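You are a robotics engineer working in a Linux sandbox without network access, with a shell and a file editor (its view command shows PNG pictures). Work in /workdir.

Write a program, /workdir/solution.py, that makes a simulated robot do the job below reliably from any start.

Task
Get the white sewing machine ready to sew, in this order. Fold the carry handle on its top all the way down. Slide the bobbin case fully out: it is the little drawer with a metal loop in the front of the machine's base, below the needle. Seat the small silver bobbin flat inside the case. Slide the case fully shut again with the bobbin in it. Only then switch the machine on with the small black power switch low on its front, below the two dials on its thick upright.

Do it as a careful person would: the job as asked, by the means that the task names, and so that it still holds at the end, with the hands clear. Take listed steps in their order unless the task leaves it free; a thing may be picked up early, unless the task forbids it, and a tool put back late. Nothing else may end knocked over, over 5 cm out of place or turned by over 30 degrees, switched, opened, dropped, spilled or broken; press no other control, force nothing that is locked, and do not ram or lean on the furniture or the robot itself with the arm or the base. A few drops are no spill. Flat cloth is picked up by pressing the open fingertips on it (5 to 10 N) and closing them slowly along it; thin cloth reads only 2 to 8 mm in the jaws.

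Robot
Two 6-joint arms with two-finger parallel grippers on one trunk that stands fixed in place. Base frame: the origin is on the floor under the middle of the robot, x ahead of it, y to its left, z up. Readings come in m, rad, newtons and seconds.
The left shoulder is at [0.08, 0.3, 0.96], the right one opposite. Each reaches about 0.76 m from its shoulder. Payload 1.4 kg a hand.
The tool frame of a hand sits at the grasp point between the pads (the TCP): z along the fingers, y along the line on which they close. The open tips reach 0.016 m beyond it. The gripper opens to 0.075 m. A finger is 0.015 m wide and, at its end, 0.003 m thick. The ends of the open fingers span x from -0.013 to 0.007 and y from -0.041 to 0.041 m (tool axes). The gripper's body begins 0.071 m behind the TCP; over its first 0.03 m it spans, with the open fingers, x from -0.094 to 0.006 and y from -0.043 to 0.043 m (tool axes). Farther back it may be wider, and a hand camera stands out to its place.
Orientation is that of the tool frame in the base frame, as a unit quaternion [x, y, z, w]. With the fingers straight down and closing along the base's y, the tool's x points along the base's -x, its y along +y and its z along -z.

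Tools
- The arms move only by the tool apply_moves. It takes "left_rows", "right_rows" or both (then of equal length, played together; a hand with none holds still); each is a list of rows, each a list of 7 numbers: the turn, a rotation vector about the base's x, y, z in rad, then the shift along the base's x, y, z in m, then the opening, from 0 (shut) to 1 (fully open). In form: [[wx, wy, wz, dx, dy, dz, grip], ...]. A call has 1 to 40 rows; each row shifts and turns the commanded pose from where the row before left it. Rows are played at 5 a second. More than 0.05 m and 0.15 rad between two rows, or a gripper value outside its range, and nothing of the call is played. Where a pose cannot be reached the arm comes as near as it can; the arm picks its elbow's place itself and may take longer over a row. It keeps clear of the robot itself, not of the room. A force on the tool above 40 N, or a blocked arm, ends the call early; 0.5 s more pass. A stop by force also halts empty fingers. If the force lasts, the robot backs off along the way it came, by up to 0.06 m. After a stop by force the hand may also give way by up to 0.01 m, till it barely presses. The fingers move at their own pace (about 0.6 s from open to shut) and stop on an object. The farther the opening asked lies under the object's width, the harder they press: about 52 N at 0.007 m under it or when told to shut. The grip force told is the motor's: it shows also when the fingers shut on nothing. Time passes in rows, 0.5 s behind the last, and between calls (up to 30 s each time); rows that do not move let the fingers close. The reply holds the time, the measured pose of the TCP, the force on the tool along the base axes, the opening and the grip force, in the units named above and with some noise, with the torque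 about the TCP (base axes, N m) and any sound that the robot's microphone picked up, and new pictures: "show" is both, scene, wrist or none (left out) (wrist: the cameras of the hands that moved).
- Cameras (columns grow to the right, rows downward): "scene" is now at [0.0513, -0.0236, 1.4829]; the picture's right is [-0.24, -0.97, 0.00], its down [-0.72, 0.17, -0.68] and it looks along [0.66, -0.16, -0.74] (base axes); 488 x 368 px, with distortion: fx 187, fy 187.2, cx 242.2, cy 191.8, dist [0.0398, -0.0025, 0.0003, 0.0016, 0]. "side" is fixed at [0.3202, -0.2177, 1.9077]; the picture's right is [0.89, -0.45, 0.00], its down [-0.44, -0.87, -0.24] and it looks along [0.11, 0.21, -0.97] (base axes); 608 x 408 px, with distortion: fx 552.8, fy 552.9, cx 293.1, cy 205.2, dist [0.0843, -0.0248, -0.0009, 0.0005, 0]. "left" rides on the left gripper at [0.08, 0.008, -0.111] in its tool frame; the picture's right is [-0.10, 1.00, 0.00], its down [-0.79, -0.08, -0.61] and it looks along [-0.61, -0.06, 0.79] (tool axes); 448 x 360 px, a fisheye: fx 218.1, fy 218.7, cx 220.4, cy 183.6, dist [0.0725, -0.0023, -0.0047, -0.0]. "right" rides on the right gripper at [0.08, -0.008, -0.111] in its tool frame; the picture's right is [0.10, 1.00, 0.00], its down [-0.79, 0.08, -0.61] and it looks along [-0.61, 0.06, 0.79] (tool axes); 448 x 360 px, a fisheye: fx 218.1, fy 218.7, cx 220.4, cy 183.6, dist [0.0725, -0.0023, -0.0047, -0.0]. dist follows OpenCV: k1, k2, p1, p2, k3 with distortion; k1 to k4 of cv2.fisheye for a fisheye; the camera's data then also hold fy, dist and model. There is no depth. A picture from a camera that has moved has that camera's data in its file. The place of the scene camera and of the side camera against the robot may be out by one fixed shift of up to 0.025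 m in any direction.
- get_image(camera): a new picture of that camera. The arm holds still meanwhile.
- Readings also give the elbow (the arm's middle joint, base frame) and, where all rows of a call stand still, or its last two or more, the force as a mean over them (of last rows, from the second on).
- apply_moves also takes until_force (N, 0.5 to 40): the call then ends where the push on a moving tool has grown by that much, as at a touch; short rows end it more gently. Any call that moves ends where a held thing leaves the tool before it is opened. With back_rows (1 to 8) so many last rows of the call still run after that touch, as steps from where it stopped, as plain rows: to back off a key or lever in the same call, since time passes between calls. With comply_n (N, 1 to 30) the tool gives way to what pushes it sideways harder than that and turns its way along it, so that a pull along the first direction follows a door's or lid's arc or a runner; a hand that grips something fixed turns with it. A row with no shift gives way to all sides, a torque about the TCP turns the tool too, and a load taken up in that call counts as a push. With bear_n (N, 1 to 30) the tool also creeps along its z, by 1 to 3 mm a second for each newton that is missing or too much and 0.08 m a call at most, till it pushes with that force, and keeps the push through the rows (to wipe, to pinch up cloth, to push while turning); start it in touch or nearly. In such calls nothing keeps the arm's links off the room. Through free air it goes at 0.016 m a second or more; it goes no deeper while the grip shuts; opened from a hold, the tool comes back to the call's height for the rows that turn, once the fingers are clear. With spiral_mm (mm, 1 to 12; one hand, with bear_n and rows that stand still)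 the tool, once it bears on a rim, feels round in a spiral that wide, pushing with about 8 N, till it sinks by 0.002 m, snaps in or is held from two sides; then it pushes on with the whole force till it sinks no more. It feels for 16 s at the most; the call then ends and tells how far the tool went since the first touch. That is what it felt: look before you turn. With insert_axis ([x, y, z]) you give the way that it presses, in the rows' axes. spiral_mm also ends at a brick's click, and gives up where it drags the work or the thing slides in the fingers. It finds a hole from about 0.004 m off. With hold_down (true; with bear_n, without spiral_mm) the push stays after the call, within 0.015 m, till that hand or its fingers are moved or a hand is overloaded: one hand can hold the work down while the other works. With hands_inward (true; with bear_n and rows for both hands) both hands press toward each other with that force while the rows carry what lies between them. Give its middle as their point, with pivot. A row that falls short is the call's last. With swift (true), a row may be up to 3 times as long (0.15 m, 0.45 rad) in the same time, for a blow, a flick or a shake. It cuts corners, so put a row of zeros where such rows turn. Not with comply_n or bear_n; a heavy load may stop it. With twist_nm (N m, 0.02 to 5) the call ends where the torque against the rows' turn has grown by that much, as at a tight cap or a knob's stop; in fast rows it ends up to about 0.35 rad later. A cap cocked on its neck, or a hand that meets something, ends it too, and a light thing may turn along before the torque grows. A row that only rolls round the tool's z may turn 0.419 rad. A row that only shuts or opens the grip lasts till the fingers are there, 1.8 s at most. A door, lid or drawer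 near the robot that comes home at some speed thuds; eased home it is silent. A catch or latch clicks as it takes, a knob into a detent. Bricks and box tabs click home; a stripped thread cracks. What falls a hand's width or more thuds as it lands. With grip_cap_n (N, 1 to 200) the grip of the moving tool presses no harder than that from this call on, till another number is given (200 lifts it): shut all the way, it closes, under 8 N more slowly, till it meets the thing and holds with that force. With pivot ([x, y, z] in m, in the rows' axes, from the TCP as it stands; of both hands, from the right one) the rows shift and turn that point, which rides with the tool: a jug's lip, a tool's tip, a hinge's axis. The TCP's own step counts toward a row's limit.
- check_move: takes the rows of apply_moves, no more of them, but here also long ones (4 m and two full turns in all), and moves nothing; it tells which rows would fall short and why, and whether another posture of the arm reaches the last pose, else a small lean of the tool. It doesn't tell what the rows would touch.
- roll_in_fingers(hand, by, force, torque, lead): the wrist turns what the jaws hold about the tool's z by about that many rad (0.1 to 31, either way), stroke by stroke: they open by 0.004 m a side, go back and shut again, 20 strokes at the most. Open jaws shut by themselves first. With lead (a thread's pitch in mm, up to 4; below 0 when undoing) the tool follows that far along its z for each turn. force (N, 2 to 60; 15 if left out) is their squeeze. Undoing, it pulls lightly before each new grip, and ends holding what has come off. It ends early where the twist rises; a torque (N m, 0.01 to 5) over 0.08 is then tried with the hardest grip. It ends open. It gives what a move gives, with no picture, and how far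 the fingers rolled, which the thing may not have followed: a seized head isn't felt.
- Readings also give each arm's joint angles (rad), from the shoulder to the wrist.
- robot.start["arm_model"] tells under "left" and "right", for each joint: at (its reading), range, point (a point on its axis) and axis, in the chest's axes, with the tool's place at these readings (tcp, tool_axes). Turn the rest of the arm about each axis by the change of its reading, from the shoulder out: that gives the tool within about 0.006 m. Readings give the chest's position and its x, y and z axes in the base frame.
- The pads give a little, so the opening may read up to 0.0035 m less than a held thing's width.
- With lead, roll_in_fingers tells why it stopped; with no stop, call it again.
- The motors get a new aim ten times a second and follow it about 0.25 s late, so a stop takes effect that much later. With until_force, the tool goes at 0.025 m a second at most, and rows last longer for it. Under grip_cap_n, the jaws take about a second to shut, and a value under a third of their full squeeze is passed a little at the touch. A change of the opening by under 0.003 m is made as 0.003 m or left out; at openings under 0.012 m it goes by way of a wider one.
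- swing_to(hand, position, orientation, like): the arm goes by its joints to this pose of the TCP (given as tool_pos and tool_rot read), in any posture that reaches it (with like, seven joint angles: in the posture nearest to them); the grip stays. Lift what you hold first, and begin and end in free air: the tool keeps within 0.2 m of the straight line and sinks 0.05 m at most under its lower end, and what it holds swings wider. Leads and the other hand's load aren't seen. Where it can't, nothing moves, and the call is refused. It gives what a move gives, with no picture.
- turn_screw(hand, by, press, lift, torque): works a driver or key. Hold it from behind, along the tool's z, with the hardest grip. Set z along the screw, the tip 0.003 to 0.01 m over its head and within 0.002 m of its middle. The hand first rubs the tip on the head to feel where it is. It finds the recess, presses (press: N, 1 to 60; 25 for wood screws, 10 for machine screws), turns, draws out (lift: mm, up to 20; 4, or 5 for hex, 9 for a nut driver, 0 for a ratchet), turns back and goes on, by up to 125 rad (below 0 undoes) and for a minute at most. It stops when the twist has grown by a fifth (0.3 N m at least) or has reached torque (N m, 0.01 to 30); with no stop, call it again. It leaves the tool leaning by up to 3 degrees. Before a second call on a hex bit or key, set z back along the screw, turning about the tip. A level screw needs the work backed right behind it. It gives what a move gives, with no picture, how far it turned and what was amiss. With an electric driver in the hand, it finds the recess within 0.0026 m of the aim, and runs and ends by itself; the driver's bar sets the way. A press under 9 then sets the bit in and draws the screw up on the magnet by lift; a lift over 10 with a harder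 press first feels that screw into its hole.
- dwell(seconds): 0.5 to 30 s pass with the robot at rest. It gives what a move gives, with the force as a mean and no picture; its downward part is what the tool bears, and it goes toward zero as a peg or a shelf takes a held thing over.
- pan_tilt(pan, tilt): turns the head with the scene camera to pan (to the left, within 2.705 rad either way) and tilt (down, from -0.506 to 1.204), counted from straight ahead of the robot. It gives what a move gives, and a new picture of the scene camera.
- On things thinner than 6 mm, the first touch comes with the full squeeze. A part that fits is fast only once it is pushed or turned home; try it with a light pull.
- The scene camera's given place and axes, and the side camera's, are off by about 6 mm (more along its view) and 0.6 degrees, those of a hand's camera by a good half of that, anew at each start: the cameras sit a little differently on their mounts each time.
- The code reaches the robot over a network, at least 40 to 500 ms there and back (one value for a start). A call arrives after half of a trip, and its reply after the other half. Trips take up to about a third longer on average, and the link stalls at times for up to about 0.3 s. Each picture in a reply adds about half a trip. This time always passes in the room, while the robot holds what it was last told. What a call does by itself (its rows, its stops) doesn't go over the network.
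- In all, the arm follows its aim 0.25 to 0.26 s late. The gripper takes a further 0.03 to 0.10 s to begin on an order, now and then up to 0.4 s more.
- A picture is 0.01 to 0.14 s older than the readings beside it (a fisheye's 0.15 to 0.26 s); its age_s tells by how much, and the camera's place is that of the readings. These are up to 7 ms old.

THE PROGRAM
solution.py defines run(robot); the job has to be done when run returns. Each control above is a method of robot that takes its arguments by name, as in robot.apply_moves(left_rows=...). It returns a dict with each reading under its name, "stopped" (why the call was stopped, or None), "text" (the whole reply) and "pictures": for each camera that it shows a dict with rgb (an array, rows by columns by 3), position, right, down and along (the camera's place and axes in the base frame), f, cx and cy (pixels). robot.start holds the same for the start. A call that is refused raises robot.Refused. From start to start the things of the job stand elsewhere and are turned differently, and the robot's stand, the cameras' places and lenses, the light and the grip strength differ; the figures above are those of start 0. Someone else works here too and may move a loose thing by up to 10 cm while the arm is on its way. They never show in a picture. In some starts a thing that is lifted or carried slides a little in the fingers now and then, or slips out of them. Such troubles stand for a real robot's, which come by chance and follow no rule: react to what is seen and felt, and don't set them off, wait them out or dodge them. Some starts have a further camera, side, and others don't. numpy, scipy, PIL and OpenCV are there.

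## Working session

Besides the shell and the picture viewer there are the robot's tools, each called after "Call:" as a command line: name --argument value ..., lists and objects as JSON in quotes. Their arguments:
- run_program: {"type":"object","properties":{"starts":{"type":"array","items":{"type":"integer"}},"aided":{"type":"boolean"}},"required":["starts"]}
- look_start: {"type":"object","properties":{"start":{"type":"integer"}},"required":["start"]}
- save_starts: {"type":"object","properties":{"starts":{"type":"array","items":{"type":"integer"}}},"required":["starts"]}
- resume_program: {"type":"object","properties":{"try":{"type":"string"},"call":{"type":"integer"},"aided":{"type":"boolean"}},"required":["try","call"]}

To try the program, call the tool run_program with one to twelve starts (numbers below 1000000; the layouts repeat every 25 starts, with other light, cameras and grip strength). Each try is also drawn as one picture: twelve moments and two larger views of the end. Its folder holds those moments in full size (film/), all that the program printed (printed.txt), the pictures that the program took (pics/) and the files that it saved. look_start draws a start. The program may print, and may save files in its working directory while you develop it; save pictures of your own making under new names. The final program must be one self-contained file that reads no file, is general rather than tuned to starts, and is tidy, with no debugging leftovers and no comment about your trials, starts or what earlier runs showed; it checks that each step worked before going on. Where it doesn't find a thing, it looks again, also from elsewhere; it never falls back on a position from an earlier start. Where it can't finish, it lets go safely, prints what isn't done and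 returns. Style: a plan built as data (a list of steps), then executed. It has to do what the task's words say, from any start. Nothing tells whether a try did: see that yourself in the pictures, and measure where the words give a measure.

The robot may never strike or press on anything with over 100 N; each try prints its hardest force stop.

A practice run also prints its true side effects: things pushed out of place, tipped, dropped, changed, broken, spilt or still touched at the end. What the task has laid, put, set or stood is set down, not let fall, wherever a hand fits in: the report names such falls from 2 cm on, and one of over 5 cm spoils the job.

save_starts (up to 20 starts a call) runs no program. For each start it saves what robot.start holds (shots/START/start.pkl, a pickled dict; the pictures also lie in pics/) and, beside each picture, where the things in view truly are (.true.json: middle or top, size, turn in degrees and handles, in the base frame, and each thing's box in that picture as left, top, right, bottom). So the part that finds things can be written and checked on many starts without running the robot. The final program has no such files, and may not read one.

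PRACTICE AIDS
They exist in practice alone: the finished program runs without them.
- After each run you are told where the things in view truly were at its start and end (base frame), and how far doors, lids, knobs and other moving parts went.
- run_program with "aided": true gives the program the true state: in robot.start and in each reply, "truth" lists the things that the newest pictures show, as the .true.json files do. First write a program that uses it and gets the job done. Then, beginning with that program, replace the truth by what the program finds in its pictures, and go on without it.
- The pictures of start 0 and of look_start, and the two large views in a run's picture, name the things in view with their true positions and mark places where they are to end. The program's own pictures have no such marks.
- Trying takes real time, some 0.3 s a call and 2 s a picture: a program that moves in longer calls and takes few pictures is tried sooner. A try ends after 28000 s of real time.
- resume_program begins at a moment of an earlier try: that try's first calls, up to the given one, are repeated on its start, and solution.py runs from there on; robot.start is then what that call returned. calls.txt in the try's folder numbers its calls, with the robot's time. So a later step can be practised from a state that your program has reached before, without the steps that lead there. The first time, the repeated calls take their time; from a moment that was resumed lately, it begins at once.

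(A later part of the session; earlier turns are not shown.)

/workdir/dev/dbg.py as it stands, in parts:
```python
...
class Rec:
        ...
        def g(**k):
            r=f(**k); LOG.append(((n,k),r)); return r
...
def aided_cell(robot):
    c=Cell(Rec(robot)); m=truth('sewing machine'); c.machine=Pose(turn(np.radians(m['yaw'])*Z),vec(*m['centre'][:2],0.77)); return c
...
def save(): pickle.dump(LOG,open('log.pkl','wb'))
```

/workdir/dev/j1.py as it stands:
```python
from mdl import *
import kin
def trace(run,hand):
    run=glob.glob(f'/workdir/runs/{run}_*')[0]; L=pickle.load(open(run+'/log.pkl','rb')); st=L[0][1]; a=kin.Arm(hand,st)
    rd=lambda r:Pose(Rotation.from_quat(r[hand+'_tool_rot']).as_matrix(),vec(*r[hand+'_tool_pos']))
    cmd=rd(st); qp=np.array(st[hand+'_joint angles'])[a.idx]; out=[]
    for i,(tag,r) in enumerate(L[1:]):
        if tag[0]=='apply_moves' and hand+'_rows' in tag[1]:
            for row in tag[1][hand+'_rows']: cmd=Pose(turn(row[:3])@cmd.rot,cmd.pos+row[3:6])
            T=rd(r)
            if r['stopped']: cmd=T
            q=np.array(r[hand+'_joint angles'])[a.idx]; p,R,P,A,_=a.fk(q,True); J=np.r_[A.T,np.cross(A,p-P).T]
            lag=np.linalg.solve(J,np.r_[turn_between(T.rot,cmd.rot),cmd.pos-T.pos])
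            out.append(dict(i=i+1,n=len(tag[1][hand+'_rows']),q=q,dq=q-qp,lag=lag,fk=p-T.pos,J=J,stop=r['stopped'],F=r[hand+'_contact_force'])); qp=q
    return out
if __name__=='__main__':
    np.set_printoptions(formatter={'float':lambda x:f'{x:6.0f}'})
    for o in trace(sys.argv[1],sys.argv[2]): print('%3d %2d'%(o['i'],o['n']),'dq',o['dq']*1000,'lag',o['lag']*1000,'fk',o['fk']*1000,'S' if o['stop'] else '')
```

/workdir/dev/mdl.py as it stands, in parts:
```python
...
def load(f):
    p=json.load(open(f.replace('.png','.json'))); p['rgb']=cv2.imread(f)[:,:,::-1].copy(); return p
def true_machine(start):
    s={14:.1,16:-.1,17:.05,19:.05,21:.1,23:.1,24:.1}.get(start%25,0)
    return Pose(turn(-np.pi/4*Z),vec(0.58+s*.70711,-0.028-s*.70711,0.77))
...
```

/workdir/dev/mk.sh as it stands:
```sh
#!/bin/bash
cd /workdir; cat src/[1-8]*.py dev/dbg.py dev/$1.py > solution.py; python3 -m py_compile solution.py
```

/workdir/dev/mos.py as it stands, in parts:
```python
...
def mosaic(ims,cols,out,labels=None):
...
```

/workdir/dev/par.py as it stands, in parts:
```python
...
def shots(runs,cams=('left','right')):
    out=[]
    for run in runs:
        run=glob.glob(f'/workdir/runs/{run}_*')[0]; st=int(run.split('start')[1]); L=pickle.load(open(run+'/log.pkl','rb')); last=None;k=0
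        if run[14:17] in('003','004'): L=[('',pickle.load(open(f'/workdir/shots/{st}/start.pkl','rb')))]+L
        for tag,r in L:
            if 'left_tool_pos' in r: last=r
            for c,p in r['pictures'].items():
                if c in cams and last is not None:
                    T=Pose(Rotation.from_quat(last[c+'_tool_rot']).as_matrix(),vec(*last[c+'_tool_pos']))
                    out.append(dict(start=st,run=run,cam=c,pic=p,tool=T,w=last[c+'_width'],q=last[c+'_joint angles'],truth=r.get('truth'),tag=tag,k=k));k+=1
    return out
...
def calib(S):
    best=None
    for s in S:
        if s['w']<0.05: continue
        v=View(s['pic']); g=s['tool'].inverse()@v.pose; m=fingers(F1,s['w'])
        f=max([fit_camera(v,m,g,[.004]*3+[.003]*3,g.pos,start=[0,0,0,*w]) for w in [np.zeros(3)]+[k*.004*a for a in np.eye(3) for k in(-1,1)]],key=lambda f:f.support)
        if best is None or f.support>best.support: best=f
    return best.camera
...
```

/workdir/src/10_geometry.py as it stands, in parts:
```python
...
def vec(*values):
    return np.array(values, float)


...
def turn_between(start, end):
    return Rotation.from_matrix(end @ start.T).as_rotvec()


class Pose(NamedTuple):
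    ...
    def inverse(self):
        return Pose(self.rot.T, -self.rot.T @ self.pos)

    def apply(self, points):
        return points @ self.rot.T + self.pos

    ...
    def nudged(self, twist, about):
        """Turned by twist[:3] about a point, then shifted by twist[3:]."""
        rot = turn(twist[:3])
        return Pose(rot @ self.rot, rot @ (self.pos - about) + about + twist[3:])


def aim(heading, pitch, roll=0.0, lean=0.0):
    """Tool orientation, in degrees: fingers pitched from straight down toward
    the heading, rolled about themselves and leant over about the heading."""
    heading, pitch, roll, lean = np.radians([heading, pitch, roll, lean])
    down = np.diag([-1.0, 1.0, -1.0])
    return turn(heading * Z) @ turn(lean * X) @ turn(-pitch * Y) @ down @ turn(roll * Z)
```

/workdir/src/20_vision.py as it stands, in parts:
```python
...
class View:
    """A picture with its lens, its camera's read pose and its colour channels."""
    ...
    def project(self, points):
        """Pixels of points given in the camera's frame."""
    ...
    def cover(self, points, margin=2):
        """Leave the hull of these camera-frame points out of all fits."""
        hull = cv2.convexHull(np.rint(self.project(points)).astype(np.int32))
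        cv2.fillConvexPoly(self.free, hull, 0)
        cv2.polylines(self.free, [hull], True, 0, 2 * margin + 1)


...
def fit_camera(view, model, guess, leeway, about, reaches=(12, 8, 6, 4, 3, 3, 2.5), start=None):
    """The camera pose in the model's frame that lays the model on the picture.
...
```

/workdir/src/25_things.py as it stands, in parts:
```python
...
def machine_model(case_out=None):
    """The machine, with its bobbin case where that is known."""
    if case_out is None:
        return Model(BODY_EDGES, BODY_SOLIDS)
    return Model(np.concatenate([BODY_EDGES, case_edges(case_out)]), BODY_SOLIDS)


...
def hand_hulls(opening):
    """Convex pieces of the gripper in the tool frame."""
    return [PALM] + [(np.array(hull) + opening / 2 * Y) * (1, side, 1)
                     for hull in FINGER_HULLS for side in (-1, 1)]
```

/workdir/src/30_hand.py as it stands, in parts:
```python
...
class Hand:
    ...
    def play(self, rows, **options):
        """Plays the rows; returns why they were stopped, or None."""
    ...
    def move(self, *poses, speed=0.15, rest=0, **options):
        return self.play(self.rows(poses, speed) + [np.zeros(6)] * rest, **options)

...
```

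View /workdir/dev/b.png

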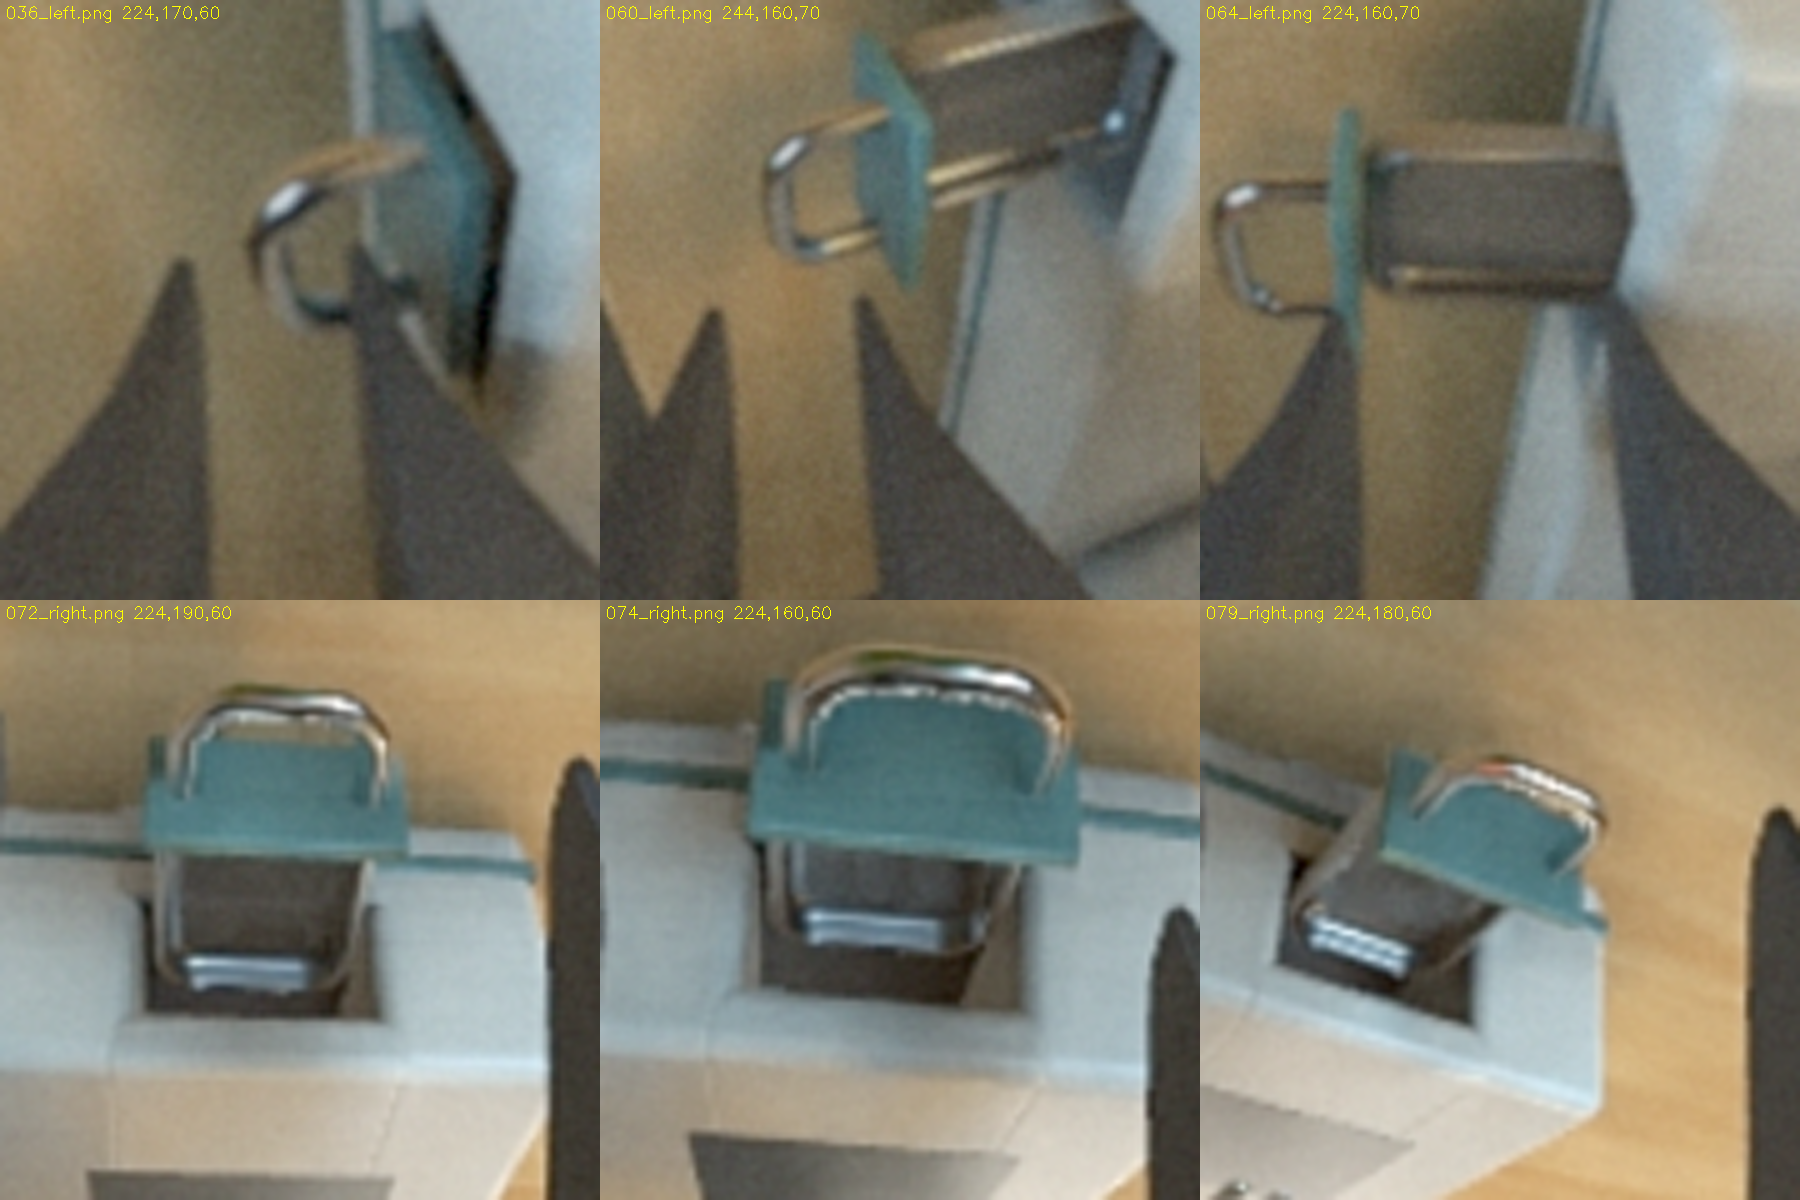

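```bash
cd /workdir; cat > dev/rl.py <<'E'
from par import *
def runlog(run):
    run=glob.glob(f'/workdir/runs/{run}_*')[0] if len(run)<=4 else run; return pickle.load(open(run+'/log.pkl','rb')),int(run.split('start')[1])
def tr(r,name):
    for t in r.get('truth') or []:
        if t['name']==name: return t
def views(run,cams=('left','right')):
    L,st=runlog(run); M=true_machine(st); out=[]; case=0
    for cam in cams:
        S=[];last=None
        for i,(tag,r) in enumerate(L):
            if 'left_tool_pos' in r: last=r
            if tr(r,'bobbin case'): case=tr(r,'bobbin case')['now']
            if cam in r['pictures']:
                T=Pose(Rotation.from_quat(last[cam+'_tool_rot']).as_matrix(),vec(*last[cam+'_tool_pos']))
                S.append(dict(start=st,cam=cam,pic=r['pictures'][cam],tool=T,w=last[cam+'_width'],k=i+1,case=case,reply=r,q=last[cam+'_joint angles']))
        mount=calib(S[:3]); tw=None
        for s in S:
            v=View(s['pic'])
            for h in hand_hulls(s['w']): v.cover(mount.inverse().apply(h))
            T=M.inverse()@s['tool']; g=T@mount; m=machine_model(s['case'])
            starts=[np.zeros(6)]+[np.r_[k*.05*a,0,0,0] for a in np.eye(3) for k in(-1,1)]+([tw] if tw is not None else [])
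            f=max([fit_camera(v,m,g,[.06]*3+[.006]*3,T.pos,start=w) for w in starts],key=lambda f:f.support)
            s.update(view=v,guess=g,camera=f.camera,about=T.pos,T=T,mount=mount,arg=(s['case'],),share=f.share,support=f.support,fit=f)
            if f.share>0.5 or tw is None: tw=np.r_[turn_between(g.rot,f.camera.rot),(f.camera@mount.inverse()).pos-T.pos]
            out.append(s)
    return out
def draw(I,polys,centre,half=60,size=600,gamma=0.7,label=True):
    v=I['view']; cam=I['camera']; c=v.project(cam.inverse().apply(np.array(centre,float))); x0,y0=np.rint(c-half).astype(int); sc=size/(2*half)
    im=cv2.copyMakeBorder(I['pic']['rgb'][:,:,::-1],400,400,400,400,0)[y0+400:y0+400+2*half,x0+400:x0+400+2*half]
    im=cv2.resize((255*(im/255.)**gamma).astype(np.uint8),(size,size),interpolation=cv2.INTER_CUBIC)
    for P,col in polys:
        px=(v.project(cam.inverse().apply(np.array(P,float)))-(x0,y0)+.5)*sc-.5
        cv2.polylines(im,[np.rint(px*8).astype(np.int32)],False,col,1,cv2.LINE_AA,3)
    if label: cv2.putText(im,f"{I['start']} {I['cam']} {I['k']}",(5,18),0,.55,(0,255,255),1)
    return im
E
cat > dev/t4.py <<'E'
from rl import *
V=views('005'); pickle.dump(V,open('v5.pkl','wb')) if 0 else None
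print([(I['k'],round(I['share'],2)) for I in V])
ims=[]
for k in(32,53,56,63,65,69):
    I=[I for I in V if I['k']==k][0]; o=I['case']
    loop=[(-.135+x,y-o,.043) for x,y in[(-.017,-.089),(-.017,-.105),(-.012,-.1096),(.012,-.1096),(.017,-.105),(.017,-.089)]]
    rect=lambda hx,y0,y1,z:[(-.135+x,y-o,z) for x,y in[(-hx,y0),(hx,y0),(hx,y1),(-hx,y1),(-hx,y0)]]
    fr=[(-.135+x,-.0894-o,z) for x,z in[(-.023,.03),(.023,.03),(.023,.054),(-.023,.054),(-.023,.03)]]
    ims.append(draw(I,[(loop,(0,0,255)),(rect(.018,-.0827,-.0287,.033),(0,255,0)),(rect(.019,-.0837,-.0277,.041),(255,0,255)),(fr,(0,255,255))],(-.135,-.075-o,.04),62))
mosaic(ims,3,'/workdir/dev/a.png')
E
cd dev; python3 t4.py
```

```text
[(1, np.float64(0.82)), (2, np.float64(0.82)), (7, np.float64(0.68)), (10, np.float64(0.69)), (12, np.float64(0.71)), (14, np.float64(0.7)), (16, np.float64(0.71)), (18, np.float64(0.72)), (20, np.float64(0.69)), (22, np.float64(0.72)), (24, np.float64(0.72)), (26, np.float64(0.71)), (28, np.float64(0.7)), (30, np.float64(0.66)), (32, np.float64(0.67)), (34, np.float64(0.63)), (37, np.float64(0.64)), (39, np.float64(0.65)), (41, np.float64(0.66)), (43, np.float64(0.65)), (45, np.float64(0.61)), (47, np.float64(0.64)), (49, np.float64(0.67)), (53, np.float64(0.71)), (56, np.float64(0.7)), (58, np.float64(0.62)), (60, np.float64(0.38)), (1, np.float64(0.85)), (4, np.float64(0.81)), (5, np.float64(0.8)), (35, np.float64(0.68)), (63, np.float64(0.76)), (65, np.float64(0.74)), (67, np.float64(0.78)), (69, np.float64(0.74))]
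```

View /workdir/dev/a.png

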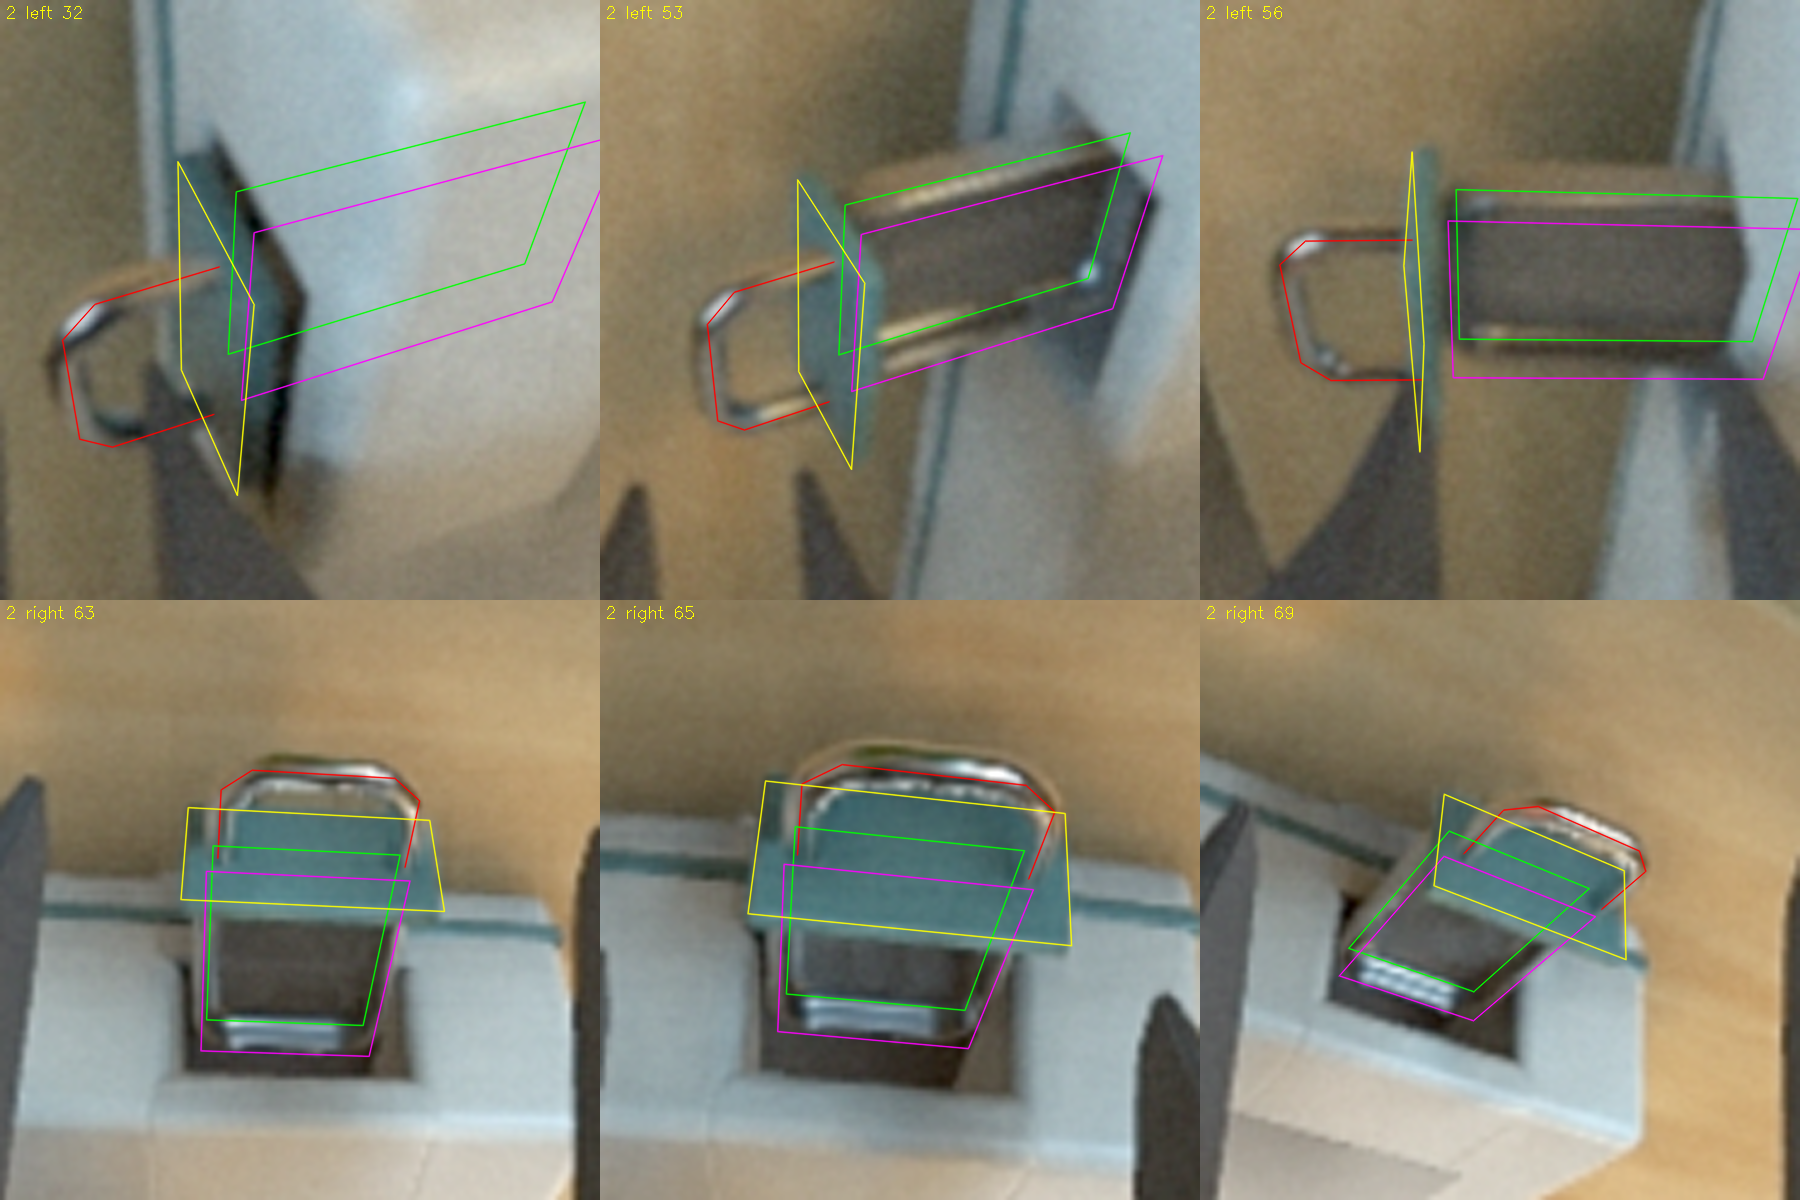

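```bash
cd /workdir
cat > dev/x2.py <<'E'
def jac(h):
    m=h.robot.start['arm_model'][h.name]; q=h.cell.state[h.name+'_joint angles']; T=Pose(np.eye(3),np.zeros(3)); cols=[]
    for at,pt,ax,a in zip(m['at'],m['point'],m['axis'],q):
        pt,ax=vec(*pt),vec(*ax)
        if not ax.any(): continue
        cols.append((T.rot@ax,T.apply(pt))); T=T@Pose(np.eye(3),np.zeros(3)).nudged(np.r_[ax*(a-at),0,0,0],pt)
    tcp=T.apply(vec(*m['tcp']))
    return np.array([np.r_[a,np.cross(a,tcp-p)] for a,p in cols]).T
def run(robot):
    c=aided_cell(robot); L,R=c.left,c.right
    try:
        L.move(Pose(aim(0,15),vec(-0.3,-0.1,0.13)),Pose(aim(0,22,lean=10),vec(-0.17,-0.15,0.09)))
        for i in range(3): L.play([np.zeros(6)])
        J=jac(L); print(J)
        for sg,n in((1,8),(-1,14),(1,7)):
            for i in range(n): L.play([J@(sg*0.005*vec(1,1,-1,1,1,1))])
            for i in range(2): L.play([np.zeros(6)])
        for amp in(0.03,0.015):
          for sg in(1,-1):
            L.play([J@(sg*amp*vec(1,1,-1,1,1,1))])
            for i in range(2): L.play([np.zeros(6)])
    finally: save()
E
dev/mk.sh x2
```

```text
(no output)
```

Call:
run_program --starts '[3]' --aided true

```text
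start 3: the program ran to its end; ended at 43 s after 51 calls; force stops 0; side effects: sewing machine carry handle was not taken as far as it goes; picture: runs/006_start3/film.png
truly, at the start (base frame, m): sewing machine carry handle middle [0.583, -0.018, 1.095], turned to 0.0 degrees (shut 0.0, open 85.0); bobbin case middle [0.436, 0.019, 0.806], slid to 0.0 (shut 0.0, open 0.052); bobbin middle [0.291, 0.177, 0.776], turned -42.0 degrees; sewing machine bobbin case top [0.445, 0.028, 0.803], turned -45.0 degrees; sewing machine length dial middle [0.621, -0.178, 0.92], turned to 100.0 degrees (shut 0.0, open 150.0); presser foot lever middle [0.504, 0.053, 0.898], slid to 0.0 (shut 0.0, open 0.012); sewing machine start key middle [0.437, 0.041, 0.955], slid to -0.0 (shut 0.0, open 0.003); sewing machine stitch dial middle [0.62, -0.179, 0.995], turned to 0.0 degrees (shut 0.0, open 110.0); sewing machine reverse key middle [0.462, 0.016, 0.955], slid to -0.0 (shut 0.0, open 0.003); sewing machine tension dial middle [0.493, -0.03, 1.02], turned to 50.0 degrees (shut 0.0, open 100.0); sewing machine middle [0.58, -0.028, 0.916], turned -45.0 degrees; sewing machine plug middle [0.749, -0.296, 0.88], turned -135.0 degrees; sewing machine handwheel middle [0.733, -0.181, 0.995], turned to 0.0 degrees (shut 0.0, open 360.0); sewing machine cord middle [0.76, -0.232, 0.789]; thread spool middle [0.682, -0.081, 1.09], turned 135.0 degrees
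truly, at the end (base frame, m): sewing machine carry handle middle [0.603, -0.039, 1.095], turned to 0.0 degrees (shut 0.0, open 85.0); bobbin case middle [0.454, -0.009, 0.806], slid to 0.0 (shut 0.0, open 0.052); bobbin middle [0.291, 0.177, 0.776], turned -42.0 degrees; sewing machine bobbin case top [0.463, 0.0, 0.803], turned -42.0 degrees; sewing machine start key middle [0.454, 0.012, 0.955], slid to -0.0 (shut 0.0, open 0.003); sewing machine reverse key middle [0.48, -0.011, 0.955], slid to -0.0 (shut 0.0, open 0.003); presser foot lever middle [0.52, 0.028, 0.898], slid to 0.0001 (shut 0.0, open 0.012); sewing machine tension dial middle [0.513, -0.056, 1.02], turned to 50.0 degrees (shut 0.0, open 100.0); sewing machine length dial middle [0.648, -0.198, 0.92], turned to 100.0 degrees (shut 0.0, open 150.0); sewing machine middle [0.6, -0.05, 0.916], turned -42.0 degrees; sewing machine stitch dial middle [0.648, -0.198, 0.995], turned to 0.0 degrees (shut 0.0, open 110.0); sewing machine plug middle [0.749, -0.296, 0.88], turned -135.0 degrees; sewing machine cord middle [0.773, -0.239, 0.79]; sewing machine handwheel middle [0.76, -0.195, 0.995], turned to 0.0 degrees (shut 0.0, open 360.0); thread spool middle [0.705, -0.098, 1.09], turned 138.0 degrees
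truly, parts that move: sewing machine carry handle turns from 0 (shut) to 85 (open) degrees: 0 at the start, 0 to 0 on the way, 0 at the end; bobbin case slides from 0 (shut) to 52 (open) mm: 0 at the start, 0 to 0 on the way, 0 at the end; sewing machine length dial turns from 0 (shut) to 150 (open) degrees: 100 at the start, 100 to 100 on the way, 100 at the end; presser foot lever slides from 0 (shut) to 12 (open) mm: 0 at the start, 0 to 0.1 on the way, 0.1 at the end; sewing machine start key slides from 0 (shut) to 3 (open) mm: -0 at the start, -0 to -0 on the way, -0 at the end; sewing machine stitch dial turns from 0 (shut) to 110 (open) degrees: 0 at the start, 0 to 0 on the way, 0 at the end; sewing machine reverse key slides from 0 (shut) to 3 (open) mm: -0 at the start, -0 to -0 on the way, -0 at the end; sewing machine tension dial turns from 0 (shut) to 100 (open) degrees: 50 at the start, 50 to 50 on the way, 50 at the end
[[ 0.      0.7682  0.7682  0.7682  0.6289 -0.3236]
 [ 0.      0.6403  0.6403  0.6403 -0.7546 -0.0347]
 [-1.      0.      0.     -0.      0.1875  0.9455]
 [-0.2638 -0.0573 -0.2085 -0.1534  0.1194 -0.0272]
 [-0.2714  0.0687  0.2502  0.1841  0.1092 -0.0328]
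 [-0.     -0.3564 -0.2384 -0.0013  0.0389 -0.0105]]
```

```bash
cd /workdir/dev; python3 j1.py 006 left | cut -c1-100
```

```text
  1 13 dq [   879     -2     66   -248    269    132] lag [    22     41    -19   -207    -66    -95
  2  1 dq [     0      2      0      0     -2      0] lag [    23     42    -21   -204    -64    -94
  3  1 dq [     0      0      0      0      0      0] lag [    22     41    -20   -206    -66    -95
  4  1 dq [     0      0      0      0      0      0] lag [    22     41    -20   -206    -66    -95
  5  1 dq [     2      1     -1      0      9      4] lag [    25     43    -25   -201    -68    -95
  6  1 dq [     3      5     -4      5      7      3] lag [    27     44    -28   -198    -70    -93
  7  1 dq [     6      7     -3      2     15     12] lag [    27     40    -28   -196    -79   -103
  8  1 dq [     1      4     -6      4      2      6] lag [    31     41    -30   -195    -75   -105
  9  1 dq [     6     12     -8     10     16     12] lag [    30     34    -25   -201    -83   -114
 10  1 dq [     0      0      0      0      0      0] lag [    35     39    -30   -196    -78   -110
 11  1 dq [    33     46    -26   -174    -61    -84] lag [    -2      6    -10    -21    -20    -19
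 12  1 dq [     3      3     -7    -18     -6     -9] lag [    -1      8    -10      2    -11     -9
 13  1 dq [     0      2     -7      4     -5      0] lag [    -1      8     -5      0     -8     -8
 14  1 dq [     0      0      0      0      0      0] lag [    -1      8     -4     -0     -8     -9
 15  1 dq [    -1      0      1      0      0     -5] lag [    -3      3      2     -6    -12     -8
 16  1 dq [    -4     -2      0     -4    -10     -5] lag [    -4     -2      9     -9     -8     -5
 17  1 dq [    -2      0      9    -10      0      0] lag [    -6     -6      6     -4    -12     -9
 18  1 dq [    -5      0      7     -7     -6     -9] lag [    -6    -11      5     -4    -12     -5
 19  1 dq [    -7     -2      4     -4     -8      2] lag [    -5    -13      4     -2     -8     -8
 20  1 dq [    -2      0      1     -2      0     -4] lag [    -8    -17      9     -8    -14    -10
 21  1 dq [    -7     -7      9     -8     -7    -10] lag [    -6    -17      7     -5    -13     -3
 22  1 dq [    -3     -7      9     -7     -4      0] lag [    -7    -15      5     -4    -16     -8
 23  1 dq [    -7     -7      7     -7    -12     -9] lag [    -6    -12      3     -3    -10     -2
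 24  1 dq [    -2      2      0     -2      0      0] lag [    -7    -18     10     -8    -15     -5
 25  1 dq [    -7     -7      8     -7     -5     -2] lag [    -6    -16      5     -4    -15     -7
 26  1 dq [    -5     -7      6     -5    -14     -7] lag [    -5    -13      4     -4     -5     -5
 27  1 dq [    -4      0      1      0     -2      0] lag [    -7    -16      8     -8    -11     -8
 28  1 dq [    -5     -7      4     -7     -9    -10] lag [    -5    -13      7     -6     -8     -1
 29  1 dq [     0      0      0      0      2      0] lag [    -5    -13      7     -6     -8     -1
 30  1 dq [    -2     -2      0      0      0      0] lag [    -5    -13      7     -6     -8     -1
 31  1 dq [     4      2      2     -2      0      2] lag [    -3    -10      3      1     -4      0
 32  1 dq [     2      0      0      0      4      0] lag [     0     -6     -2      5     -0      4
 33  1 dq [     5      0      0      0      0      3] lag [     0     -2     -7     10      4      4
 34  1 dq [     3      2     -9     17      5      9] lag [    -0      2     -5     -0      3     -2
 35  1 dq [     7      0     -2      0      7      0] lag [    -1      6     -9      4      3      3
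 36  1 dq [     4      5    -10      9      3      7] lag [     2      7     -5      0      7     -0
 37  1 dq [     2      0      0      0      0      2] lag [     3     10     -6      3     11      0
 38  1 dq [     0      0      0      0      0      1] lag [     3      9     -6      3     11      2
 39  1 dq [     0      0      0      0      0      0] lag [     3      9     -6      3     11      2
 40  1 dq [    33     30    -37     37     39     23] lag [    -1     10     -7      1      6      0
 41  1 dq [     0      0     -2      2      1      0] lag [    -1      9     -4     -1      6      0
 42  1 dq [     0      0      0      0      0      0] lag [    -1      9     -3     -1      6      0
 43  1 dq [   -23     -7     25    -30    -22    -16] lag [    -6    -13      5     -2     -4     -7
 44  1 dq [    -2      2      0      0      0      0] lag [    -6    -15      7     -5     -5     -7
 45  1 dq [     0      0      0      0      0      0] lag [    -6    -15      7     -6     -5     -7
 46  1 dq [     9      0     -4      9     10      4] lag [     1     -1     -8      3      1      1
 47  1 dq [     0      1      0      0      0      0] lag [     1     -1     -8      3      1      1
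 48  1 dq [     0      0      0      0      0      0] lag [     1     -1     -7      3      1      1
 49  1 dq [    -7     -1      2    -13     -7     -4] lag [    -6    -13      6     -1     -8     -5
 50  1 dq [     0      0      0      0      0      0] lag [    -6    -13      6     -1     -8     -5
 51  1 dq [     0      0      0      0      0      0] lag [    -6    -12      5     -1     -8     -5
```

```bash
cd /workdir; ls; wc -l src/* dev/*; cat dev/mk.sh
```

```text
__pycache__
dev
pics
runs
shots
solution.py
src
start0
      61 src/10_geometry.py
     219 src/20_vision.py
      78 src/25_things.py
     122 src/30_hand.py
   11248 dev/a.png
   11654 dev/b.png
      28 dev/cam.py
      24 dev/dbg.py
      30 dev/head.py
      18 dev/j1.py
      42 dev/kin.py
   15612 dev/m_scene.png
   11406 dev/m_side.png
      21 dev/mdl.py
       2 dev/mk.sh
      13 dev/mos.py
      14 dev/mosaic.py
       0 dev/p1.pkl
     103 dev/par.py
      36 dev/rl.py
    9350 dev/s0.png
   11084 dev/s1.png
      10 dev/survey.py
      18 dev/survey2.py
      10 dev/t1.py
      17 dev/t2.py
       7 dev/t3.py
      11 dev/t4.py
      27 dev/x1.py
      22 dev/x2.py
      11 dev/z.py
   71298 total
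#!/bin/bash
cd /workdir; cat src/[1-8]*.py dev/dbg.py dev/$1.py > solution.py; python3 -m py_compile solution.py
```

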